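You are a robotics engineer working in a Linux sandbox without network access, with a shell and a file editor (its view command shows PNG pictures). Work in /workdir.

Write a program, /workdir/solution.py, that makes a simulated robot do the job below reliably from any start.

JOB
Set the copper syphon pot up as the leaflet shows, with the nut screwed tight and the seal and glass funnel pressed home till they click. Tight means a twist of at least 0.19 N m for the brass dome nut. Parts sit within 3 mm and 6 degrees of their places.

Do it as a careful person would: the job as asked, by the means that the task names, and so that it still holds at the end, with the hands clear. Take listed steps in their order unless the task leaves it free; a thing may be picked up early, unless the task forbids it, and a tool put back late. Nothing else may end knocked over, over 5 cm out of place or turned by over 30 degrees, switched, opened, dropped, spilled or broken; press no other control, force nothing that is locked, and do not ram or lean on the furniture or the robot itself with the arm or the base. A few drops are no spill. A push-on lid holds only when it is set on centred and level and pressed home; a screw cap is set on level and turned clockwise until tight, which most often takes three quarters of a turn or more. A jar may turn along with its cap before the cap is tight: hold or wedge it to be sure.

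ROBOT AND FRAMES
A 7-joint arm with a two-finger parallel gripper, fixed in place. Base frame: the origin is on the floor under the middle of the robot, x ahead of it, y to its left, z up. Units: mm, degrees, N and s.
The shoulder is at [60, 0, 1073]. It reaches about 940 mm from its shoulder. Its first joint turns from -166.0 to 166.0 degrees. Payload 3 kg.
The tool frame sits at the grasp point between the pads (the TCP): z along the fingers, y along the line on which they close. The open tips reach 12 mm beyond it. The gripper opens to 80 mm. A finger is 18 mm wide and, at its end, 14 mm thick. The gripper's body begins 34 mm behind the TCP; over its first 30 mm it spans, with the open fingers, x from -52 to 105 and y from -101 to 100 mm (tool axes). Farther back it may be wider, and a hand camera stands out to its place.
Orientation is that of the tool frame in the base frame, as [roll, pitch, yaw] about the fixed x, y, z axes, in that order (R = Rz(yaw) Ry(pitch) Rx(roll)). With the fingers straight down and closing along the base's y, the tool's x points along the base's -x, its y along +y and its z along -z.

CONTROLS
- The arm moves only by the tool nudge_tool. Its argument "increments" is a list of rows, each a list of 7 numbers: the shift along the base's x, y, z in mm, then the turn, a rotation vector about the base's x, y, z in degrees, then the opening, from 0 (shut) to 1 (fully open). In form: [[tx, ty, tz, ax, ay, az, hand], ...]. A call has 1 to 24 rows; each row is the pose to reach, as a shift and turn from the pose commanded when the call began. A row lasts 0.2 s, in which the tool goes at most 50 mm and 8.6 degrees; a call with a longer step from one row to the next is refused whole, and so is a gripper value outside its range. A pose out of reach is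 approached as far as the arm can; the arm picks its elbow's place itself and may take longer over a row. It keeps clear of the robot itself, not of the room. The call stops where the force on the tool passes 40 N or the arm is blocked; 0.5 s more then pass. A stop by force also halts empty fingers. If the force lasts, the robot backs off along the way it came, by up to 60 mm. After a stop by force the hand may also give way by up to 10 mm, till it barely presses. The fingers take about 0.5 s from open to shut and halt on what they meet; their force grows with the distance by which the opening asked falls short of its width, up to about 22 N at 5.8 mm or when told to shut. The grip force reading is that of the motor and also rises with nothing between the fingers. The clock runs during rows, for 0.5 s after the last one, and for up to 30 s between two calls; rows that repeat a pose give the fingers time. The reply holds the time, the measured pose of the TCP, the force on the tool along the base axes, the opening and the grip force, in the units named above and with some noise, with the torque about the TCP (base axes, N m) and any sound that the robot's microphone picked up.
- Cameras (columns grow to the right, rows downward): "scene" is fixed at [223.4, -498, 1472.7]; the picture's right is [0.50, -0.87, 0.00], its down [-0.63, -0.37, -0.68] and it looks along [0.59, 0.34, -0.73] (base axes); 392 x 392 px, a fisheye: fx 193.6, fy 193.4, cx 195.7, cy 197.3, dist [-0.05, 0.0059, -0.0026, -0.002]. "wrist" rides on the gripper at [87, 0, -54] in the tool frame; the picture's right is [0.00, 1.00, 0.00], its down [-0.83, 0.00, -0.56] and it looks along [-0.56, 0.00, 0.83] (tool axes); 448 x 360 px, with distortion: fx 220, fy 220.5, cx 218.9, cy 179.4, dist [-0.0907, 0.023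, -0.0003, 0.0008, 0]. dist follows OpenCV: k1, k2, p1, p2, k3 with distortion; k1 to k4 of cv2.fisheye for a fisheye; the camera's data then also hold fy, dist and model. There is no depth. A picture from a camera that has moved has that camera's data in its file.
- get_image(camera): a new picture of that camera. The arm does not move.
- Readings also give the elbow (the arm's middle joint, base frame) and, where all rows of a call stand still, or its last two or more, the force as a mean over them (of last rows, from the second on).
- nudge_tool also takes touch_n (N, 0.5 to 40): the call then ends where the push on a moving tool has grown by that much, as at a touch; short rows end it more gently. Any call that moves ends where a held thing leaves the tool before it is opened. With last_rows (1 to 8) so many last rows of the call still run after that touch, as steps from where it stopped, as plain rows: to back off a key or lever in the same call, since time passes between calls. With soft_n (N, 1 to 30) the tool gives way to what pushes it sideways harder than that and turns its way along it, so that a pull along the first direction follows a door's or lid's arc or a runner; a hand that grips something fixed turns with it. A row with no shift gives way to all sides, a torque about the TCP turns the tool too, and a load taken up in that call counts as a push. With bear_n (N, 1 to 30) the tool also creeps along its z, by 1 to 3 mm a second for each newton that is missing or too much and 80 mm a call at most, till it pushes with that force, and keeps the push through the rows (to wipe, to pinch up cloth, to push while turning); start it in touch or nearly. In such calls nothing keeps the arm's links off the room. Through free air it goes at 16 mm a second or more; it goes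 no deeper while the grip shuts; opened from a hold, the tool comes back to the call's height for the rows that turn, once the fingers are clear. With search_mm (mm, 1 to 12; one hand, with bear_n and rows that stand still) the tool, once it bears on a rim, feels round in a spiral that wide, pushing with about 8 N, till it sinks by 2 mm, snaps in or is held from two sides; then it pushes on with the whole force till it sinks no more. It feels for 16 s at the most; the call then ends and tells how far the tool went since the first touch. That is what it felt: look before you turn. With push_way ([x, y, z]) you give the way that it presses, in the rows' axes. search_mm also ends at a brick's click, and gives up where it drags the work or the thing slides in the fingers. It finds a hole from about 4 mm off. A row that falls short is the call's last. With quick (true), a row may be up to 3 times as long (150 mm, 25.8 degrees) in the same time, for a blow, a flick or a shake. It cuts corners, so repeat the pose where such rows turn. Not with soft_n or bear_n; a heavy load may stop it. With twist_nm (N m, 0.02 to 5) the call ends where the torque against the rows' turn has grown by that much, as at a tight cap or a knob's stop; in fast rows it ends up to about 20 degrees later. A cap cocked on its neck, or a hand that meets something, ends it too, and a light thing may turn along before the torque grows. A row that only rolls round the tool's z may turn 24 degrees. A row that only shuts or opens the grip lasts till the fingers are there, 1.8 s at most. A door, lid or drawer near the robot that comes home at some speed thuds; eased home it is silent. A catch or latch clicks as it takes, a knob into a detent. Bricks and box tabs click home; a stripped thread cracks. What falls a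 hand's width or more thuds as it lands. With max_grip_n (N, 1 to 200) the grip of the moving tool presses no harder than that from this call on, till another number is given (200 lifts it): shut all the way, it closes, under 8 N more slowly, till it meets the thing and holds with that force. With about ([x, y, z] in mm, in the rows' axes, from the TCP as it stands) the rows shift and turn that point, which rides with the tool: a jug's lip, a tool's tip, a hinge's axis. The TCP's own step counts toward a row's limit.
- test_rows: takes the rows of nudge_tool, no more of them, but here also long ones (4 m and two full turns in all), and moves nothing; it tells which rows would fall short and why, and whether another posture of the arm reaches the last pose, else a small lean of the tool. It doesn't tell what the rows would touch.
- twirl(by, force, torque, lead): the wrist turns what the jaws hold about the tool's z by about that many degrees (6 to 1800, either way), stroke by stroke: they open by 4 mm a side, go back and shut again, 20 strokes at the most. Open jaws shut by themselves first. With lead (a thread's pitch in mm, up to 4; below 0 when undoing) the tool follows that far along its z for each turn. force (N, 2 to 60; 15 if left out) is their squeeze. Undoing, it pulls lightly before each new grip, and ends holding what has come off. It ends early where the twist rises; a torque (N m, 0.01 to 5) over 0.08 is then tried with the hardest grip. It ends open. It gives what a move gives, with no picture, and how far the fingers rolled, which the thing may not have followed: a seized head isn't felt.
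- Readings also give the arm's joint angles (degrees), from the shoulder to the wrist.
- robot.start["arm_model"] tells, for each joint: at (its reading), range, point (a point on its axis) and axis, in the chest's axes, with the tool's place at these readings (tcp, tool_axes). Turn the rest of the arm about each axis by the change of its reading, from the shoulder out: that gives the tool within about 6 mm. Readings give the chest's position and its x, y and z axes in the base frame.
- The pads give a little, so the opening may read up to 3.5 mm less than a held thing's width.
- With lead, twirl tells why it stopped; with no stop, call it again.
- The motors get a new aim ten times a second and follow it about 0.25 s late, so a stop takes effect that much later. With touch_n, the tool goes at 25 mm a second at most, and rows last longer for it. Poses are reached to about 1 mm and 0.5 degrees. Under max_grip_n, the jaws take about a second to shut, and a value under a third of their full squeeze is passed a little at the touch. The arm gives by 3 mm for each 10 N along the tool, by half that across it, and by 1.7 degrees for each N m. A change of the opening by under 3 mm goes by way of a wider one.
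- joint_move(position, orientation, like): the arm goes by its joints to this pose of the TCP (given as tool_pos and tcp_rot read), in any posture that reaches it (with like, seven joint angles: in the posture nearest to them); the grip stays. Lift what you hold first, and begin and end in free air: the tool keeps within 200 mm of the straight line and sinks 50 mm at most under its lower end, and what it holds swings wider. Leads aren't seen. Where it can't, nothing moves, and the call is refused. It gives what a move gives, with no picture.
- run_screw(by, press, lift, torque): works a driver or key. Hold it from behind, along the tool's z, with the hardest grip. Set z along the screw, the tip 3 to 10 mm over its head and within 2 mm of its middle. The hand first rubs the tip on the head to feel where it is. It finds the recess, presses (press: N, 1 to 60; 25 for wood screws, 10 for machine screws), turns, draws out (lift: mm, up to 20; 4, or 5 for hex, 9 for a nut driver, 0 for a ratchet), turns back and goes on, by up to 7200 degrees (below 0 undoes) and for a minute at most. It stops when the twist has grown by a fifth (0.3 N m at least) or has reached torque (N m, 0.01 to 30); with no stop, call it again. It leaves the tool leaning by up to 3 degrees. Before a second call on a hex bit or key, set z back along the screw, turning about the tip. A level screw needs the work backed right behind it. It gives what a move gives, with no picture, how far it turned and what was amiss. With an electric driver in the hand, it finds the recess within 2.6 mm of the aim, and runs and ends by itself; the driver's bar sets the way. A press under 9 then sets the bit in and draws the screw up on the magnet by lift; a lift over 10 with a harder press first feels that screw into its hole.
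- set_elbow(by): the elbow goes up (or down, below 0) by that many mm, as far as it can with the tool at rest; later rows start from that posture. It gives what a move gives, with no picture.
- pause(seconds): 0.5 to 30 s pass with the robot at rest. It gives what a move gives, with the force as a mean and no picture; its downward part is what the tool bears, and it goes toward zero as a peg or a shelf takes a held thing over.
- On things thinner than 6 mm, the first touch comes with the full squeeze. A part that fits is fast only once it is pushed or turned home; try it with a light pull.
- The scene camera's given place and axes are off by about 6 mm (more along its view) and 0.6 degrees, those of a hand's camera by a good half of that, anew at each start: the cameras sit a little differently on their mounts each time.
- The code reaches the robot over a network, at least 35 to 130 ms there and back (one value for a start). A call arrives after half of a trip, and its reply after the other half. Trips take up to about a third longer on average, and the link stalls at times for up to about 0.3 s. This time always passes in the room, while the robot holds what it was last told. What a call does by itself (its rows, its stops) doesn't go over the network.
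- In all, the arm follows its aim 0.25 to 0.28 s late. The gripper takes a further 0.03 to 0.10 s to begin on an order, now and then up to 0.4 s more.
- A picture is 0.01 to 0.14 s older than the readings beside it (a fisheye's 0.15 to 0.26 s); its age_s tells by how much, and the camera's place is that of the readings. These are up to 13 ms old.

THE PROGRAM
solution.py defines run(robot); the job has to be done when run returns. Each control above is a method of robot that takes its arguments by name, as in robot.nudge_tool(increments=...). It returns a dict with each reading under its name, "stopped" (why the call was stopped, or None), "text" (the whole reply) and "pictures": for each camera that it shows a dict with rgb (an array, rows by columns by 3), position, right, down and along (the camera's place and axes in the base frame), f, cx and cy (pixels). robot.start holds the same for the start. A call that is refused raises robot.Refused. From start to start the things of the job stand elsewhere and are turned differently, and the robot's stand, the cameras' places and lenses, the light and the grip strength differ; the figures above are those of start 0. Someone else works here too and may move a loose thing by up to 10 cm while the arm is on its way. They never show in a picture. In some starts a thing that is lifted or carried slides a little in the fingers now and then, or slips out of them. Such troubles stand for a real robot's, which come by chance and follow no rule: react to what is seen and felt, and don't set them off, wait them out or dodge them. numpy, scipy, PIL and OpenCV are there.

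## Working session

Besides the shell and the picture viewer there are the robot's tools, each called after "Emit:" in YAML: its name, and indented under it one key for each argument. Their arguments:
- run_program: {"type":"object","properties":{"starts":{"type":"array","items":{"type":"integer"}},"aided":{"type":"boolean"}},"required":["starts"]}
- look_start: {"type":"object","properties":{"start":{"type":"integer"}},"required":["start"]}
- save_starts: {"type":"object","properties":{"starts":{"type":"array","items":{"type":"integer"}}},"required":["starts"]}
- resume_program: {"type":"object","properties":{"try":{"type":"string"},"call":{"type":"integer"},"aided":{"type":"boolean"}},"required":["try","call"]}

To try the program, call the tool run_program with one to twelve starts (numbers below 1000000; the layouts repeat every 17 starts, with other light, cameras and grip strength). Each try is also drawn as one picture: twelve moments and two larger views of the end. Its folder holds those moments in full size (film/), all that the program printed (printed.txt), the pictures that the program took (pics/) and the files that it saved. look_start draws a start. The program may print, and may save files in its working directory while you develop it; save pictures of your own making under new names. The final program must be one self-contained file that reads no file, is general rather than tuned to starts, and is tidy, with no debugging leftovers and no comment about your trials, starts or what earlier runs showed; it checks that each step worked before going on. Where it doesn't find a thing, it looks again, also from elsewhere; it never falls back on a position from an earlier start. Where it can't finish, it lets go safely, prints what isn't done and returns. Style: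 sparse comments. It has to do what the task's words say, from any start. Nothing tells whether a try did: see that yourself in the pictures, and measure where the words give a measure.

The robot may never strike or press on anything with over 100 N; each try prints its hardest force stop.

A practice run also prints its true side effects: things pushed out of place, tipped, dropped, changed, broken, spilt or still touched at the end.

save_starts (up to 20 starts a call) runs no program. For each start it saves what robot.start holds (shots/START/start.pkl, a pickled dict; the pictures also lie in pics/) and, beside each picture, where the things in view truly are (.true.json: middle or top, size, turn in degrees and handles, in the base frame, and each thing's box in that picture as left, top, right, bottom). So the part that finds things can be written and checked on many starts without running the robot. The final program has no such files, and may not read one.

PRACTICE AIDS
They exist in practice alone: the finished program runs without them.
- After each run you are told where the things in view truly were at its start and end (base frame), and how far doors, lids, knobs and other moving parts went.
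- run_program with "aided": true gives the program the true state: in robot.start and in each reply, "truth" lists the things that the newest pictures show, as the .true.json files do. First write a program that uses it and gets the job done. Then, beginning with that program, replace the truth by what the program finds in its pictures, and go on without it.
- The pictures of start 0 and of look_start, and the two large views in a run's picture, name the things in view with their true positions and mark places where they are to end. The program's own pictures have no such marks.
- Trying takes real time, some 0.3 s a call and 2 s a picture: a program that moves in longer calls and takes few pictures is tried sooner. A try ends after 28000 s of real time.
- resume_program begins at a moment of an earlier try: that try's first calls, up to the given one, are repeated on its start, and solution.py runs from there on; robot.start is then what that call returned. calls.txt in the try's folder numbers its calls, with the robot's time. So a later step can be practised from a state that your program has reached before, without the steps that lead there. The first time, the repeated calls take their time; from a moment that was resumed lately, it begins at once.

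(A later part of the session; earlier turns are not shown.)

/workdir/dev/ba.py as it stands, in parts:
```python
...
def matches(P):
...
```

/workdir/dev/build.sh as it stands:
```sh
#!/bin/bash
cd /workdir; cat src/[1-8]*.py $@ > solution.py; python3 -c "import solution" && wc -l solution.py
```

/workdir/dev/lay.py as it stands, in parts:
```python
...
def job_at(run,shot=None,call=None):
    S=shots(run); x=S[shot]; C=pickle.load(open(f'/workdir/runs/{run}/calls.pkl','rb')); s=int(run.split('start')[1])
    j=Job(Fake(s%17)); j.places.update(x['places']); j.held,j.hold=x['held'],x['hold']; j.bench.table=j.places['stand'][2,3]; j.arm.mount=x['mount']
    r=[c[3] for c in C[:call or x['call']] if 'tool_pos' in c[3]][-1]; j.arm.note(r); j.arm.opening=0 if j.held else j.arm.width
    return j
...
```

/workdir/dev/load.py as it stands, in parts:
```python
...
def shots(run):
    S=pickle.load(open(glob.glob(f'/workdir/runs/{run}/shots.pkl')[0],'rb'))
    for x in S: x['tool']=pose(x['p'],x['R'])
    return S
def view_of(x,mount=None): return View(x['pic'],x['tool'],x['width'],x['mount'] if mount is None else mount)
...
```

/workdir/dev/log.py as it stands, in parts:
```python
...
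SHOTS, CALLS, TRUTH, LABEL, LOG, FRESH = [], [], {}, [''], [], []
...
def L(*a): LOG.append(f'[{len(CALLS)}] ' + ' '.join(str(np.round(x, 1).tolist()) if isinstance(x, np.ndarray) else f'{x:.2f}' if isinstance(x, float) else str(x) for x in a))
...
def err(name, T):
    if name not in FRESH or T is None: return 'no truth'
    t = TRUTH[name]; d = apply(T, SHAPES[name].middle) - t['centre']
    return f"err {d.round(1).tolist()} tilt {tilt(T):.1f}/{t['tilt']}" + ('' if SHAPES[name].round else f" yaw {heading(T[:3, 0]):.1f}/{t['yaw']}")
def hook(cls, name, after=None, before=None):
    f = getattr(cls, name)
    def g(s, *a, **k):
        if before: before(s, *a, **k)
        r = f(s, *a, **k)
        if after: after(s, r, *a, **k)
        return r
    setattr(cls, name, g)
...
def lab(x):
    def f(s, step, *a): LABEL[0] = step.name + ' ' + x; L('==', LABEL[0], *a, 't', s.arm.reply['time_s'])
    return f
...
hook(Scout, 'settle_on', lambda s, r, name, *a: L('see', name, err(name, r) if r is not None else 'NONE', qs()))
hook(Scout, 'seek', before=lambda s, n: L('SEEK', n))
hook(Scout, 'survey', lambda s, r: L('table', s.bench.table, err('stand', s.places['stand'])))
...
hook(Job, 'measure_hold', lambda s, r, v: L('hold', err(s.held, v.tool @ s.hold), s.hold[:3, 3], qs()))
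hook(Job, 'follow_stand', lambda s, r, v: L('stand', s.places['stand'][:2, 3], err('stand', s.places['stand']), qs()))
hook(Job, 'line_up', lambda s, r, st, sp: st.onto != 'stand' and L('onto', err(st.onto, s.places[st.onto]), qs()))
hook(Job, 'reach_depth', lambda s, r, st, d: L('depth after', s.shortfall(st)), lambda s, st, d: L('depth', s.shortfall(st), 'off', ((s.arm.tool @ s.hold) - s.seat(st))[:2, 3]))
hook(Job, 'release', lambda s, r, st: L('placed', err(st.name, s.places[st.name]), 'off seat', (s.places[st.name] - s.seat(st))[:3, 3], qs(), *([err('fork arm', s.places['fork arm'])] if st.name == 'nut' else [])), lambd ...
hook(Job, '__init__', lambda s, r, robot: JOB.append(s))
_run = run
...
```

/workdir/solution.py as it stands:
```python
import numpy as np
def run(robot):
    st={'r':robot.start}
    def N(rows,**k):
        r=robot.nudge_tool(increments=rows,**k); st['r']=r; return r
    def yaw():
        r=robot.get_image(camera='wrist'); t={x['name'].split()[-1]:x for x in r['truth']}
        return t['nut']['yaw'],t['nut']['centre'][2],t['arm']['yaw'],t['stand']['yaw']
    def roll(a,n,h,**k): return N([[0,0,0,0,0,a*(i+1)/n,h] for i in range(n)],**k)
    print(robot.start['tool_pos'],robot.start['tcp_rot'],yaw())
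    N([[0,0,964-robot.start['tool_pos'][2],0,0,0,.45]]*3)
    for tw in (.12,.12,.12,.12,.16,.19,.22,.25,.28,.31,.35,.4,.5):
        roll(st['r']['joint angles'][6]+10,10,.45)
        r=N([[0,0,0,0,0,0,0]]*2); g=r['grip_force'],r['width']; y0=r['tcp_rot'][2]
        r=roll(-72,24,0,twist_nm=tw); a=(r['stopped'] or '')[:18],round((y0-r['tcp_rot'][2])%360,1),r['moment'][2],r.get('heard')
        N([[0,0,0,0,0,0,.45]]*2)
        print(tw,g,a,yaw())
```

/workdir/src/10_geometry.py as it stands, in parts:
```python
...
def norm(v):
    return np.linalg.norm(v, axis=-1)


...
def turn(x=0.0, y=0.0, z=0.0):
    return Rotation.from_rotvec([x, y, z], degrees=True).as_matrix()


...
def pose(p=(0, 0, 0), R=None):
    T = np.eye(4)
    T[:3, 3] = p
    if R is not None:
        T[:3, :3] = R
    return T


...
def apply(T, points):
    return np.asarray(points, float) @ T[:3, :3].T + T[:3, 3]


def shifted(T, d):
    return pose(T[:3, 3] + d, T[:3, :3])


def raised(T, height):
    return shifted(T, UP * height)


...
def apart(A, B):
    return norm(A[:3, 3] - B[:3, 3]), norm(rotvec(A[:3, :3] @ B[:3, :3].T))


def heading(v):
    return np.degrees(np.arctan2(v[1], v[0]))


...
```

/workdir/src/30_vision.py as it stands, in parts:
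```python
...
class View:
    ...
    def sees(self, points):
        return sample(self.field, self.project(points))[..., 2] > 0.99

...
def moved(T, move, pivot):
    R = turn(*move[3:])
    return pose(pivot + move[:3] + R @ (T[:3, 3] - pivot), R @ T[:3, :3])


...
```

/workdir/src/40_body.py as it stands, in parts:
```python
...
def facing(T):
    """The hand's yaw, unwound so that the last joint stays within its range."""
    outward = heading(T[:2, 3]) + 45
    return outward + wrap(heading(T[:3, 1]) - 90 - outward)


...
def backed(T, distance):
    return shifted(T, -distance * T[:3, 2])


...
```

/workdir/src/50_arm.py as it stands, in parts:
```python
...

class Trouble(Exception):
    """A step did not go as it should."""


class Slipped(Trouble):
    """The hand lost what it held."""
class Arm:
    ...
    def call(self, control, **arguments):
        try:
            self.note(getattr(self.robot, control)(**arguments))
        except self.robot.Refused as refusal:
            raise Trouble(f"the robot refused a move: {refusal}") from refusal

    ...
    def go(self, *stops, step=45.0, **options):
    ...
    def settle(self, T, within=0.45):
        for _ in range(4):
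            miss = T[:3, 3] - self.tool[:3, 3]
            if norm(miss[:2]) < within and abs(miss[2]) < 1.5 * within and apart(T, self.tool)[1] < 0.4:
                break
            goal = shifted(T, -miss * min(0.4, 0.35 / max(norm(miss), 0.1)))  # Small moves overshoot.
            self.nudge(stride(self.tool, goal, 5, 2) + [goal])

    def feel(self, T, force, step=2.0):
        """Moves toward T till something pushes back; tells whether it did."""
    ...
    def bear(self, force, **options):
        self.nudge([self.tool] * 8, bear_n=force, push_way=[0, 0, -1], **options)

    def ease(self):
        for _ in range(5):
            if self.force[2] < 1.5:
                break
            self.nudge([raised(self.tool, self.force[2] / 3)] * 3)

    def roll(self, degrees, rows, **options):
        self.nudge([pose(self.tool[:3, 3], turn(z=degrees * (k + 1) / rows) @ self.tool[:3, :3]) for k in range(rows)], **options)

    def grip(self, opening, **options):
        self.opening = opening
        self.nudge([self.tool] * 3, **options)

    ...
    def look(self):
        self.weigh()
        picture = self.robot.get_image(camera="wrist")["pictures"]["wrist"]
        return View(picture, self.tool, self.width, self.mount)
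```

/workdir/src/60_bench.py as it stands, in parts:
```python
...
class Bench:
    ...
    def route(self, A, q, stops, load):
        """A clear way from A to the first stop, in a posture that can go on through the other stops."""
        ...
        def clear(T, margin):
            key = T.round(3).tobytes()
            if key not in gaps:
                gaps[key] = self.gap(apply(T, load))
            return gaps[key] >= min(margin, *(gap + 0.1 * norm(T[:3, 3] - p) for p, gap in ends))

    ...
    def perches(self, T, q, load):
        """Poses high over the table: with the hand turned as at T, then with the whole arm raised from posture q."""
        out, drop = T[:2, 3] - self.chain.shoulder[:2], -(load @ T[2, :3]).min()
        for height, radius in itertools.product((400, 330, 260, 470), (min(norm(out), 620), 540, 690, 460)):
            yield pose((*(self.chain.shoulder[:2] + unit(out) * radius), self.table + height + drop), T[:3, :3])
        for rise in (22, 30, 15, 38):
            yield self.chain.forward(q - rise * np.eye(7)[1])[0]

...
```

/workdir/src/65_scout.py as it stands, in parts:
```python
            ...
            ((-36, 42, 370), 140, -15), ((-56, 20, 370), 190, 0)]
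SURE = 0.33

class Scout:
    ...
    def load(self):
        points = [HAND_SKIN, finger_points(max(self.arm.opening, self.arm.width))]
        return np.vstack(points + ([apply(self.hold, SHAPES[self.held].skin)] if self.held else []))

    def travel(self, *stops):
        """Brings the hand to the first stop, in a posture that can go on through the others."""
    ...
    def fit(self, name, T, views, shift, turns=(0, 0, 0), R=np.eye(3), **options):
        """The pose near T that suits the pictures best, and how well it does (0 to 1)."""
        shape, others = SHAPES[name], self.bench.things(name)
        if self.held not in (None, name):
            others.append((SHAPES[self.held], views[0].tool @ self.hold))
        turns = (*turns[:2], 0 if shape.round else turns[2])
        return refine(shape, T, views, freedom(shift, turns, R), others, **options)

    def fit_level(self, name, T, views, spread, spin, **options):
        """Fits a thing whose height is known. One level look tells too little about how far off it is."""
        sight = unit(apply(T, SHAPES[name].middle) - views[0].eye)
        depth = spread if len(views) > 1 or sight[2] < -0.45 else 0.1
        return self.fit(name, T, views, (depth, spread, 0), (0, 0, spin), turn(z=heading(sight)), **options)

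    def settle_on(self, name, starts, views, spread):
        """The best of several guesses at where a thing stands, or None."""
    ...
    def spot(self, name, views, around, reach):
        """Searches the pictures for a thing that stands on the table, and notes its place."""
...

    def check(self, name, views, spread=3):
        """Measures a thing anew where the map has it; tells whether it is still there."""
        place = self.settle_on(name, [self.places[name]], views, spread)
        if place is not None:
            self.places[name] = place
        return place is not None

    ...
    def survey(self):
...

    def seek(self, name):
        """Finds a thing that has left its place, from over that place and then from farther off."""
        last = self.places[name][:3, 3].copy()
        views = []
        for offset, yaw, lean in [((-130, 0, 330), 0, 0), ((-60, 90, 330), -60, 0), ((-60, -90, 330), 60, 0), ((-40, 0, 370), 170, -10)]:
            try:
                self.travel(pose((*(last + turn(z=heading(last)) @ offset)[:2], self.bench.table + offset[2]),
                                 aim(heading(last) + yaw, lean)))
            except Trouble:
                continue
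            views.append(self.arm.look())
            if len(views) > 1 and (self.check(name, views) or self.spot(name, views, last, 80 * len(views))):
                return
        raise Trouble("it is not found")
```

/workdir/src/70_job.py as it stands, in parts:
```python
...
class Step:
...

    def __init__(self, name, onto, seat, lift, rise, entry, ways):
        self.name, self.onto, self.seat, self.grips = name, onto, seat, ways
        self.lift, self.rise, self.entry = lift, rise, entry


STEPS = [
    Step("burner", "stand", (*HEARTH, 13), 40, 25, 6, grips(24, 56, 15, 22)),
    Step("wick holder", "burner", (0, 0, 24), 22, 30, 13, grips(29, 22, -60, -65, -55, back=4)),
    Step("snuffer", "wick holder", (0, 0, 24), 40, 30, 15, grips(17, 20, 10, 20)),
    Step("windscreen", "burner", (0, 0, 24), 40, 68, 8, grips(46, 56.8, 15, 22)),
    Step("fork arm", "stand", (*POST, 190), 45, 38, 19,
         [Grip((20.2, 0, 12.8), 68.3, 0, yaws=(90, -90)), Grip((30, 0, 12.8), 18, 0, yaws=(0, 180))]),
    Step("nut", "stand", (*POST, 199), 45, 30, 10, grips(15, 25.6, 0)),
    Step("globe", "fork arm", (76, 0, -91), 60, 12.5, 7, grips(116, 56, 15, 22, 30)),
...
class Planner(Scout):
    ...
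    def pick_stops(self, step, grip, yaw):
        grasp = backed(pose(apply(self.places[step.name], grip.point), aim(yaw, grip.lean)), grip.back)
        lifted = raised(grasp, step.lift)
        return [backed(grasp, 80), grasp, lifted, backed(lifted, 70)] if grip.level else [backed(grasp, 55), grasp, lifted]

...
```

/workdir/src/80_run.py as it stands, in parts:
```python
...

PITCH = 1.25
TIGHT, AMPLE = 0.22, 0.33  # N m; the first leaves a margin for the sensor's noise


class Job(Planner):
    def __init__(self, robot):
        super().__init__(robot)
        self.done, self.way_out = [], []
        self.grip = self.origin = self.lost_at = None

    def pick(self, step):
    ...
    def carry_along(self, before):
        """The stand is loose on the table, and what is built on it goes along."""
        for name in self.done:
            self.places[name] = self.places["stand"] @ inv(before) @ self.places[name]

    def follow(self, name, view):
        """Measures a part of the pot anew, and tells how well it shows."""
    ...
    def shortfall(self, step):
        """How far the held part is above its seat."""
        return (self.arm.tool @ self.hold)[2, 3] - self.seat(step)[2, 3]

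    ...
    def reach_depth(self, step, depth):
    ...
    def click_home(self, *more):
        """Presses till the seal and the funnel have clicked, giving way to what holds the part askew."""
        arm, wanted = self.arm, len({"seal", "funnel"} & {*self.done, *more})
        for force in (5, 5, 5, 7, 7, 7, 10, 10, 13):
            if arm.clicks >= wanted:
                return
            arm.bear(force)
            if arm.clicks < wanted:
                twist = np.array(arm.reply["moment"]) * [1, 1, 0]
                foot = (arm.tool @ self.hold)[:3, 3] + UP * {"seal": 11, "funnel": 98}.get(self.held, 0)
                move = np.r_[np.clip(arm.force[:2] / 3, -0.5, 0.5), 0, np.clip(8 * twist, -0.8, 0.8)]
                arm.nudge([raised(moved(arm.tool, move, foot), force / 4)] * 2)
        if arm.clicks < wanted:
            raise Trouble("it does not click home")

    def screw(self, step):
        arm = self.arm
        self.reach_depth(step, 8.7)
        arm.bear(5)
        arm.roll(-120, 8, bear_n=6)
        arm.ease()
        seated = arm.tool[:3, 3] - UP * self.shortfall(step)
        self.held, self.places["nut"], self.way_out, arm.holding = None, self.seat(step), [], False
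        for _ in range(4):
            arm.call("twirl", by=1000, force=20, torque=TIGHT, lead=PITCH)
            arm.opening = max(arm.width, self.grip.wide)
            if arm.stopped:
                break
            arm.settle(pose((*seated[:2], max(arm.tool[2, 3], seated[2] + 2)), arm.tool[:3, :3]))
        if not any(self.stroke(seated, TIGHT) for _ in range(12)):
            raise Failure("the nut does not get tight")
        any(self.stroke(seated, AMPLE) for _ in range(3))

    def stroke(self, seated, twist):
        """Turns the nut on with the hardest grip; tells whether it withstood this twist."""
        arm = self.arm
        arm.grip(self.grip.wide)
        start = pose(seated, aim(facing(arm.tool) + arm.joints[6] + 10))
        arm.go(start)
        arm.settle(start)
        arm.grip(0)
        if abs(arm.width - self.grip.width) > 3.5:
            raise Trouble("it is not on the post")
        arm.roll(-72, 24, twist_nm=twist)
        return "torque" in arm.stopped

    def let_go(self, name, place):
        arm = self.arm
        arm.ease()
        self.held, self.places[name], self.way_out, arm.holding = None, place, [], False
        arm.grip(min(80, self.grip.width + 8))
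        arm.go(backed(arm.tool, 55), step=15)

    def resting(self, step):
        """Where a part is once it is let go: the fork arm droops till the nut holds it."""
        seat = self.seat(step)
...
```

```bash
cd /workdir && python3 - <<'E'
def sub(f,a,b):
    s=open(f).read(); assert s.count(a)==1,(f,a,s.count(a)); open(f,'w').write(s.replace(a,b))
f='src/80_run.py'
s=open(f).read()
s=s[:s.index('    def screw(self, step):')]+'''    def screw(self, step):
        arm = self.arm
        self.reach_depth(step, 8.7)
        arm.bear(5)
        arm.roll(-120, 8, bear_n=6)
        arm.ease()
        self.set_free(pose((*arm.tool[:2, 3], self.seat(step)[2, 3])))
        self.tighten()

    def tighten(self):
        arm, seated = self.arm, apply(self.places["nut"], self.grip.point)
        for _ in range(4):
            arm.call("twirl", by=1000, force=20, torque=0.22, lead=PITCH)
            arm.opening = self.grip.wide
            if arm.stopped:
                break
            arm.settle(pose((*seated[:2], max(arm.tool[2, 3], seated[2] + 2)), arm.tool[:3, :3]))
        if not any(self.stroke(seated, twist) for twist in np.linspace(TIGHT + 0.05, TIGHT, 12)):
            raise Failure("the nut does not get tight")
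        for _ in range(3):
            if self.stroke(seated, 1.7 * TIGHT):
                break

    def stroke(self, seated, twist):
        """Turns the nut on with the hardest grip; tells whether it withstood this twist."""
        arm = self.arm
        arm.grip(self.grip.wide)
        start = pose(seated, aim(facing(arm.tool) + arm.joints[6] + 10))
        arm.go(start)
        arm.settle(start)
        arm.grip(0)
        if abs(arm.width - self.grip.width) > 3.5:
            raise Trouble("it is not on the post")
        arm.roll(-72, 24, twist_nm=twist)
        return "torque" in arm.stopped

    def set_free(self, place):
        self.places[self.held], self.held, self.way_out, self.arm.holding = place, None, [], False

    def let_go(self, place):
        arm = self.arm
        arm.ease()
        if self.held:
            self.set_free(place)
        arm.grip(min(80, self.grip.width + 8))
        arm.go(backed(arm.tool, 55), step=15)

    def sits(self, step, views):
        resting = self.seat(step) @ step.droop
        place = self.settle_on(step.name, [resting], views, 1.5)
        good = place is not None and apart(place, resting)[0] < 3 and apart(place, resting)[1] < 6
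        self.places[step.name] = place @ inv(step.droop) if good else self.seat(step)
        return good

    def release(self, step):
        self.let_go(self.seat(step))
        view = self.arm.look()
        self.follow("stand", view)
        if step.name == "nut":
            level = self.places["stand"] @ pose((*POST, 190))
            self.places["fork arm"] = self.fit("fork arm", level, [view], (0.3, 0.3, 0), (0, 0, 2), pivot=np.zeros(3))[0]
        if not self.sits(step, [view]) and step.name not in ("nut", *PRESSED):
            self.lost_at = self.seat(step)
            raise Trouble("it does not sit in its place")

    def put_back(self, step):
        arm, home = self.arm, self.origin @ inv(self.hold)
        lifted = raised(home, step.lift)
        self.travel(*[backed(lifted, 70)] * self.grip.level, lifted, home, backed(home, 55))
        arm.go(lifted, step=12)
        arm.settle(lifted)
        arm.feel(raised(home, -8), 3)
        self.let_go(self.origin)

    def back_out(self):
        arm, way = self.arm, self.way_out
        if self.held and not arm.holding:
            self.lost_at = arm.tool @ self.hold
            self.set_free(self.origin)
        if self.grip and not self.held:
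            arm.grip(max(arm.opening, self.grip.wide))
        self.way_out = []
        if way:
            arm.go(*way, step=12)

    def regroup(self, step, afresh):
        """Gets clear and looks again; tells whether the part turns out to be in its place."""
        name = step.name
        self.back_out()
        if self.held and afresh:
            self.put_back(step)
        if self.held:
            before = self.places["stand"]
            self.seek("stand")
            self.carry_along(before)
            return False
        guesses, seat = [], self.seat(step)
        if self.lost_at is not None and norm((self.lost_at - seat)[:2, 3]) < 30:
            guesses = [seat @ step.droop, raised(seat, 7)]
        elif self.lost_at is not None:
            guesses = [raised(self.places[name], 0), shifted(self.places[name], (self.lost_at - self.places[name])[:3, 3] * [1, 1, 0])][::-1]
        views, self.lost_at = self.seek(name, *guesses), None
        if apart(self.places[name], seat)[0] > 12:
            return False
        if name == "nut":
            self.places[name] = seat
            *stops, _ = self.pick_stops(step, self.grip, heading(seat[:2, 3]))
            self.travel(*stops)
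            self.arm.go(raised(stops[1], 5), step=12)
            self.tighten()
            self.release(step)
            return True
        if name in PRESSED:
            return self.arm.clicks > PRESSED.index(name)
        return self.places[name][2, 3] < seat[2, 3] + 5 and self.sits(step, views)

    def do(self, step):
        for attempt in range(6):
            try:
                if not (attempt and self.regroup(step, afresh=attempt == 3)):
                    if not self.held:
                        self.pick(step)
                    self.place(step)
                self.done.append(step.name)
                return
            except (Trouble, Slipped) as trouble:
                print(f"{step.name}: {trouble}")
        raise Failure(f"the {step.name} would not go in its place")

    def withdraw(self):
        """Leaves nothing in the hand, and the hand clear of the work."""
        arm = self.arm
        self.back_out()
        if self.held:
            self.put_back(STEPS[len(self.done)])
        for T in self.bench.perches(arm.tool, arm.joints, self.load()):
            way = self.bench.route(arm.tool, arm.joints, [T], self.load())
            if way:
                return arm.go(*way)


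def run(robot):
    job = Job(robot)
    try:
        job.survey()
        for step in STEPS:
            job.do(step)
        print("The syphon pot is set up.")
    except Failure as failure:
        print(f"Stopped: {failure}. Not done: {', '.join(step.name for step in STEPS[len(job.done):])}.")
    for _ in range(3):
        try:
            return job.withdraw()
        except Failure as failure:
            print(f"Withdrawing: {failure}")
'''
s=s.replace('''PITCH = 1.25
TIGHT, AMPLE = 0.22, 0.33  # N m; the first leaves a margin for the sensor's noise
''','''TIGHT, PITCH = 0.19, 1.25  # the nut: N m, and mm a turn
PRESSED = ("seal", "funnel")
GENTLY = (2, 0.7)  # N and mm a row: a hard touch on the funnel would lever it out of its seal
''')
s=s.replace('len({"seal", "funnel"} & {*self.done, *more})','len({*PRESSED} & {*self.done, *more})')
s=s.replace('''[raised(self.places[name], 0), shifted(self.places[name], (self.lost_at - self.places[name])[:3, 3] * [1, 1, 0])][::-1]''','''[shifted(self.origin, (self.lost_at - self.origin)[:3, 3] * [1, 1, 0])]''')
open(f,'w').write(s)
sub('src/50_arm.py','''class Trouble(Exception):
    """A step did not go as it should."""


class Slipped(Trouble):''','''class Failure(Exception):
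    """The job cannot go on."""


class Trouble(Failure):
    """A step did not go as it should, and may be tried again."""


class Slipped(Failure):''')
sub('src/70_job.py','''    def __init__(self, name, onto, seat, lift, rise, entry, ways):
        self.name, self.onto, self.seat, self.grips = name, onto, seat, ways
        self.lift, self.rise, self.entry = lift, rise, entry
''','''    def __init__(self, name, onto, seat, lift, rise, entry, ways, droop=np.eye(4)):
        self.name, self.onto, self.seat, self.grips = name, onto, seat, ways
        self.lift, self.rise, self.entry, self.droop = lift, rise, entry, droop
''')
sub('src/70_job.py','yaws=(0, 180))]),\n','yaws=(0, 180))], FORK_DROOP),\n')
sub('src/70_job.py','STEPS = [\n','FORK_DROOP = moved(np.eye(4), (0, 0, 0, 0, 16, 0), np.array([12.8, 0, 0]))  # till the nut holds it level\nSTEPS = [\n')
f='src/65_scout.py'
s=open(f).read()
s=s[:s.index('    def seek(self, name):')]+'''    def refresh(self, views, but):
        """Notes which of the other loose things in these pictures have been moved."""
        for name in ["board", *ON_TABLE]:
            before = self.places.get(name)
            if name == but or before is None or before[2, 3] > self.bench.table + 5:
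                continue
            in_sight = sum(view.sees(apply(before, SHAPES[name].skin)).mean() for view in views) > 1.6
            if in_sight and not self.check(name, views) and self.spot(name, views, before[:3, 3], 110) and name == "board":
                for part, offset in ON_BOARD.items():
                    if part in self.places and apart(self.places[part], before @ pose(offset))[0] < 8:
                        self.places[part] = self.places["board"] @ pose(offset)

    def seek(self, name, *guesses):
        """Finds a thing that has left its place: at one of the guesses, else on the table round the first."""
        last, views = [*guesses, self.places[name]][0][:3, 3].copy(), []
        height = max(self.bench.table + 330, last[2] + SHAPES[name].hi[2] + 130)
        for offset, yaw, lean in LOOKOUTS:
            try:
                self.travel(pose(turn(z=heading(last)) @ offset + (*last[:2], height), aim(heading(last) + yaw, lean)))
            except Trouble:
                continue
            views.append(self.arm.look())
            if len(views) > 1:
                self.refresh(views, name)
                if self.check(name, views, guesses) or self.spot(name, views, last, 80 * len(views)):
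                    return views
        raise Trouble("it is not found")
'''
s=s.replace('''    def check(self, name, views, spread=3):
        """Measures a thing anew where the map has it; tells whether it is still there."""
        place = self.settle_on(name, [self.places[name]], views, spread)
''','''    def check(self, name, views, guesses=()):
        """Measures a thing anew where the map has it; tells whether it is still there."""
        place = self.settle_on(name, [self.places[name], *guesses], views, 3)
''')
s=s.replace('SURE = 0.33','LOOKOUTS = [((-130, 0, 0), 0, 0), ((-60, 90, 0), -60, 0), ((-60, -90, 0), 60, 0), ((-40, 0, 40), 170, -10)]\nSURE = 0.33')
s=s.replace('''        return self.fit(name, T, views, (depth, spread, 0), (0, 0, spin), turn(z=heading(sight)), **options)
''','''        axes = turn(z=heading(sight))
        offsets = (0, -2.5, 2.5) if name == "funnel" and depth > 0.1 else (0,)  # Its thin rim has near false matches.
        fits = [(*self.fit(name, shifted(T, d * axes[:, 0]), views, (depth, spread, 0), (0, 0, spin), axes, **options), d)
                for d in offsets]
        return max(fits, key=lambda fit: fit[1] - 0.01 * norm((fit[0] - T)[:3, 3]))[:2]
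''').replace('''        fits = [(*self.fit(name, shifted(T, d * axes[:, 0]), views, (depth, spread, 0), (0, 0, spin), axes, **options), d)
                for d in offsets]
        return max(fits, key=lambda fit: fit[1] - 0.01 * norm((fit[0] - T)[:3, 3]))[:2]
''','''        fits = [self.fit(name, shifted(T, d * axes[:, 0]), views, (depth, spread, 0), (0, 0, spin), axes, **options) for d in offsets]
        return max(fits, key=lambda fit: fit[1] - 0.01 * norm((fit[0] - T)[:3, 3]))
''')
open(f,'w').write(s)
f='dev/log.py'
sub(f,"before=lambda s, n: L('SEEK', n)","before=lambda s, n, *g: L('SEEK', n)")
sub(f,"def f(s, step, *a): LABEL[0] = step.name + ' ' + x; L('==', LABEL[0], *a, 't', s.arm.reply['time_s'])","def f(s, step, *a, **k): LABEL[0] = step.name + ' ' + x; L('==', LABEL[0], LAST[0] if x == 'REGROUP' else '', 't', s.arm.reply['time_s'])")
sub(f,"QS = []","QS = []\nLAST = ['']\n_print = print\ndef print(*a): LAST[0] = str(a[0]); _print(*a)")
sub(f,"hook(Job, 'follow_stand', lambda s, r, v: L('stand', s.places['stand'][:2, 3], err('stand', s.places['stand']), qs()))\nhook(Job, 'line_up', lambda s, r, st, sp: st.onto != 'stand' and L('onto', err(st.onto, s.places[st.onto]), qs()))",
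 "hook(Job, 'follow', lambda s, r, n, v: L('follow', n, err(n, s.places[n]), qs()))\nhook(Job, 'stroke', lambda s, r, p, tw: L('stroke', tw, r, 'moment', s.arm.reply['moment'][2], 'grip', s.arm.reply['grip_force'], 'q7', s.arm.joints[6]))")
sub(f,"lambda s, st: L('release', s.shortfall(st)))","lambda s, st: L('release', s.shortfall(st)))\nhook(Job, 'tighten', before=lambda s: L('nut yaw before', TRUTH.get('nut', {}).get('yaw')))")
sub(f,"*([err('fork arm', s.places['fork arm'])] if st.name == 'nut' else [])","*([err('fork arm', s.places['fork arm']), 'nutyaw', TRUTH.get('nut', {}).get('yaw')] if st.name == 'nut' else [])")
E
cat > tmp/a.py <<'E'
exec(open('/workdir/dev/lay.py').read())
for f in sorted(glob.glob('/workdir/runs/02[234]_*/shots.pkl')):
    r=f.split('/')[3]; S=shots(r); out=[]
    for i,x in enumerate(S):
        n=x['name'][:-6]
        if x['name'].endswith(' place') and not x['held'] and S[i-1]['held']==n:
            j=job_at(r,i); v=view_of(x); st=[s for s in STEPS if s.name==n][0]; j.places[n]=j.seat(st); j.done=[]
            qs=[]; f0=j.fit
            def ff(*a,**k): o=f0(*a,**k); qs.append(o[1]); return o
            j.fit=ff; j.follow('stand',v); qs.clear()
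            g=j.sits(st,[v]); out.append(f"{n[:3]} {'' if g else 'NO '}{max(qs):.2f} {apart(j.places[n],j.seat(st))[0]:.1f}")
    print(r,' | '.join(out))
E
python3 tmp/a.py
```

```text
022_start0 bur 0.69 0.8 | wic 0.74 0.6 | snu 0.69 0.3 | win 0.66 0.5 | for 0.70 1.0 | nut 0.72 0.3 | glo 0.67 0.8 | sea 0.69 0.5 | fun 0.39 1.4 | fil 0.70 0.8 | lid NO 0.30 0.0
022_start1 bur 0.69 0.6 | wic 0.76 0.7 | snu 0.65 0.8 | win 0.76 0.3 | for 0.70 1.0 | nut 0.76 0.2 | glo 0.67 0.5 | sea 0.71 0.1 | fun 0.49 0.2 | fil NO 0.11 0.0
023_start2 bur 0.63 0.7 | wic 0.73 0.4 | snu 0.54 0.7 | win 0.65 1.0 | for 0.65 1.1 | nut 0.73 0.3 | glo 0.59 0.5 | sea 0.69 0.4 | fun 0.47 0.6 | fil 0.67 0.4 | lid 0.74 0.5 | sti 0.61 0.2
023_start3 bur 0.63 1.0
023_start4 bur 0.64 0.6
023_start5 bur 0.52 0.5 | wic 0.62 0.5 | snu 0.58 1.3 | win 0.71 0.7 | for 0.66 0.9 | nut 0.79 1.1 | glo 0.62 0.5
023_start6 bur 0.64 0.5 | wic 0.77 0.9 | snu 0.65 1.2 | win 0.72 0.5 | for 0.71 0.8 | nut 0.77 0.5 | glo 0.64 0.4 | sea 0.64 0.1 | fun 0.44 0.7 | fil 0.71 1.2 | lid 0.65 0.5 | sti 0.65 0.3 | sti 0.71 0.1
023_start7 bur 0.57 1.0 | wic 0.65 1.1 | snu 0.57 0.9 | win 0.73 1.4 | for 0.63 1.0
023_start8 bur 0.59 0.9 | wic 0.71 0.9 | snu 0.67 1.7 | win 0.63 0.3 | for 0.68 0.7 | nut 0.69 0.6 | glo 0.63 0.2 | sea 0.63 0.7 | fun 0.46 0.3 | fil 0.64 0.4 | lid 0.66 1.0 | sti 0.61 0.3
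023_start9 bur 0.59 0.2 | wic 0.70 0.2 | snu 0.60 0.4 | win 0.77 0.1
024_start5 for 0.70 0.8 | nut 0.77 0.5 | glo 0.61 0.2 | sea 0.64 0.3 | fun 0.48 0.9 | lid 0.64 0.8 | sti 0.63 0.7
024_start7 for 0.70 0.8 | nut 0.78 0.0 | glo 0.65 0.1 | sea 0.66 0.3 | fun 0.46 1.4 | lid 0.69 0.8 | sti 0.64 0.4
024_start8 for 0.69 0.9 | nut 0.72 1.1 | glo 0.51 1.0 | sea 0.64 1.0 | fun 0.33 2.1 | lid 0.55 1.4 | sti 0.60 0.5 | sti 0.58 0.0
```

```bash
cd /workdir && cat > dev/sum.py <<'E'
"""notable lines of the logs of a run"""
import sys,glob,re,os,numpy as np
for f in sorted(sum((glob.glob(f'/workdir/runs/{r}*/log.txt') for r in sys.argv[1:]),[]),key=lambda f:(f[14:17],int(f.split('start')[1].split('/')[0]))):
    out=[]; cur=''; last=None; shot=''; nut=[]; y0=None; grip=''; srch=[]
    for l in open(f):
        l=l.rstrip().replace('nudge_tool','').replace(', ',' ')
        if ' shot ' in l: shot=l.split()[-1]; continue
        if ' == ' in l: cur=l.split('== ')[1].split(' t ')[0].strip()
        note=any(k in l for k in ('REGROUP','NONE','Traceback','Error','left the tool','pop','crack','thud','passed','blocked'))
        if 'search_mm' in l: srch.append(cur[:3])
        m=re.search(r'err \[([^]]*)\]',l)
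        if m and np.hypot(*map(float,m[1].split()[:2]))>float(os.environ.get('E',3)) and 'stirrer' not in l+cur and cur: note=True
        if ' hold ' in l:
            h=np.array(list(map(float,re.findall(r'\[([^]]*)\]',l)[-1].split())))
            if last is not None and last[0]==cur and np.linalg.norm(h-last[1])>4: note=True; l+=f' SLID {np.linalg.norm(h-last[1]):.1f}'
            last=cur,h
        if ' stroke ' in l: w=l.split(); nut.append(('+' if w[3]=='True' else w[5][1:])); grip=w[7]
        if 'nut yaw before' in l and 'None' not in l: y0=float(l.split()[-1])
        if 'nutyaw' in l and y0 is not None: nut.append(f'd{(float(l.split()[-1])-y0+180)%360-180:.0f}')
        if note: out.append(f'  {cur[:12]} s{shot} '+re.sub(' +',' ',l)[:150])
    print(f.split('/')[3],l.split('] ')[-1][:9],'grip',grip,'nut',*nut,'search',*srch,'|',open(f.replace('log.txt','printed.txt')).read().strip().split('\n')[-1][:70])
    if out: print('\n'.join(out[:int(os.environ.get("N",14))]))
E
dev/build.sh dev/log.py
```

```text
1527 solution.py
```

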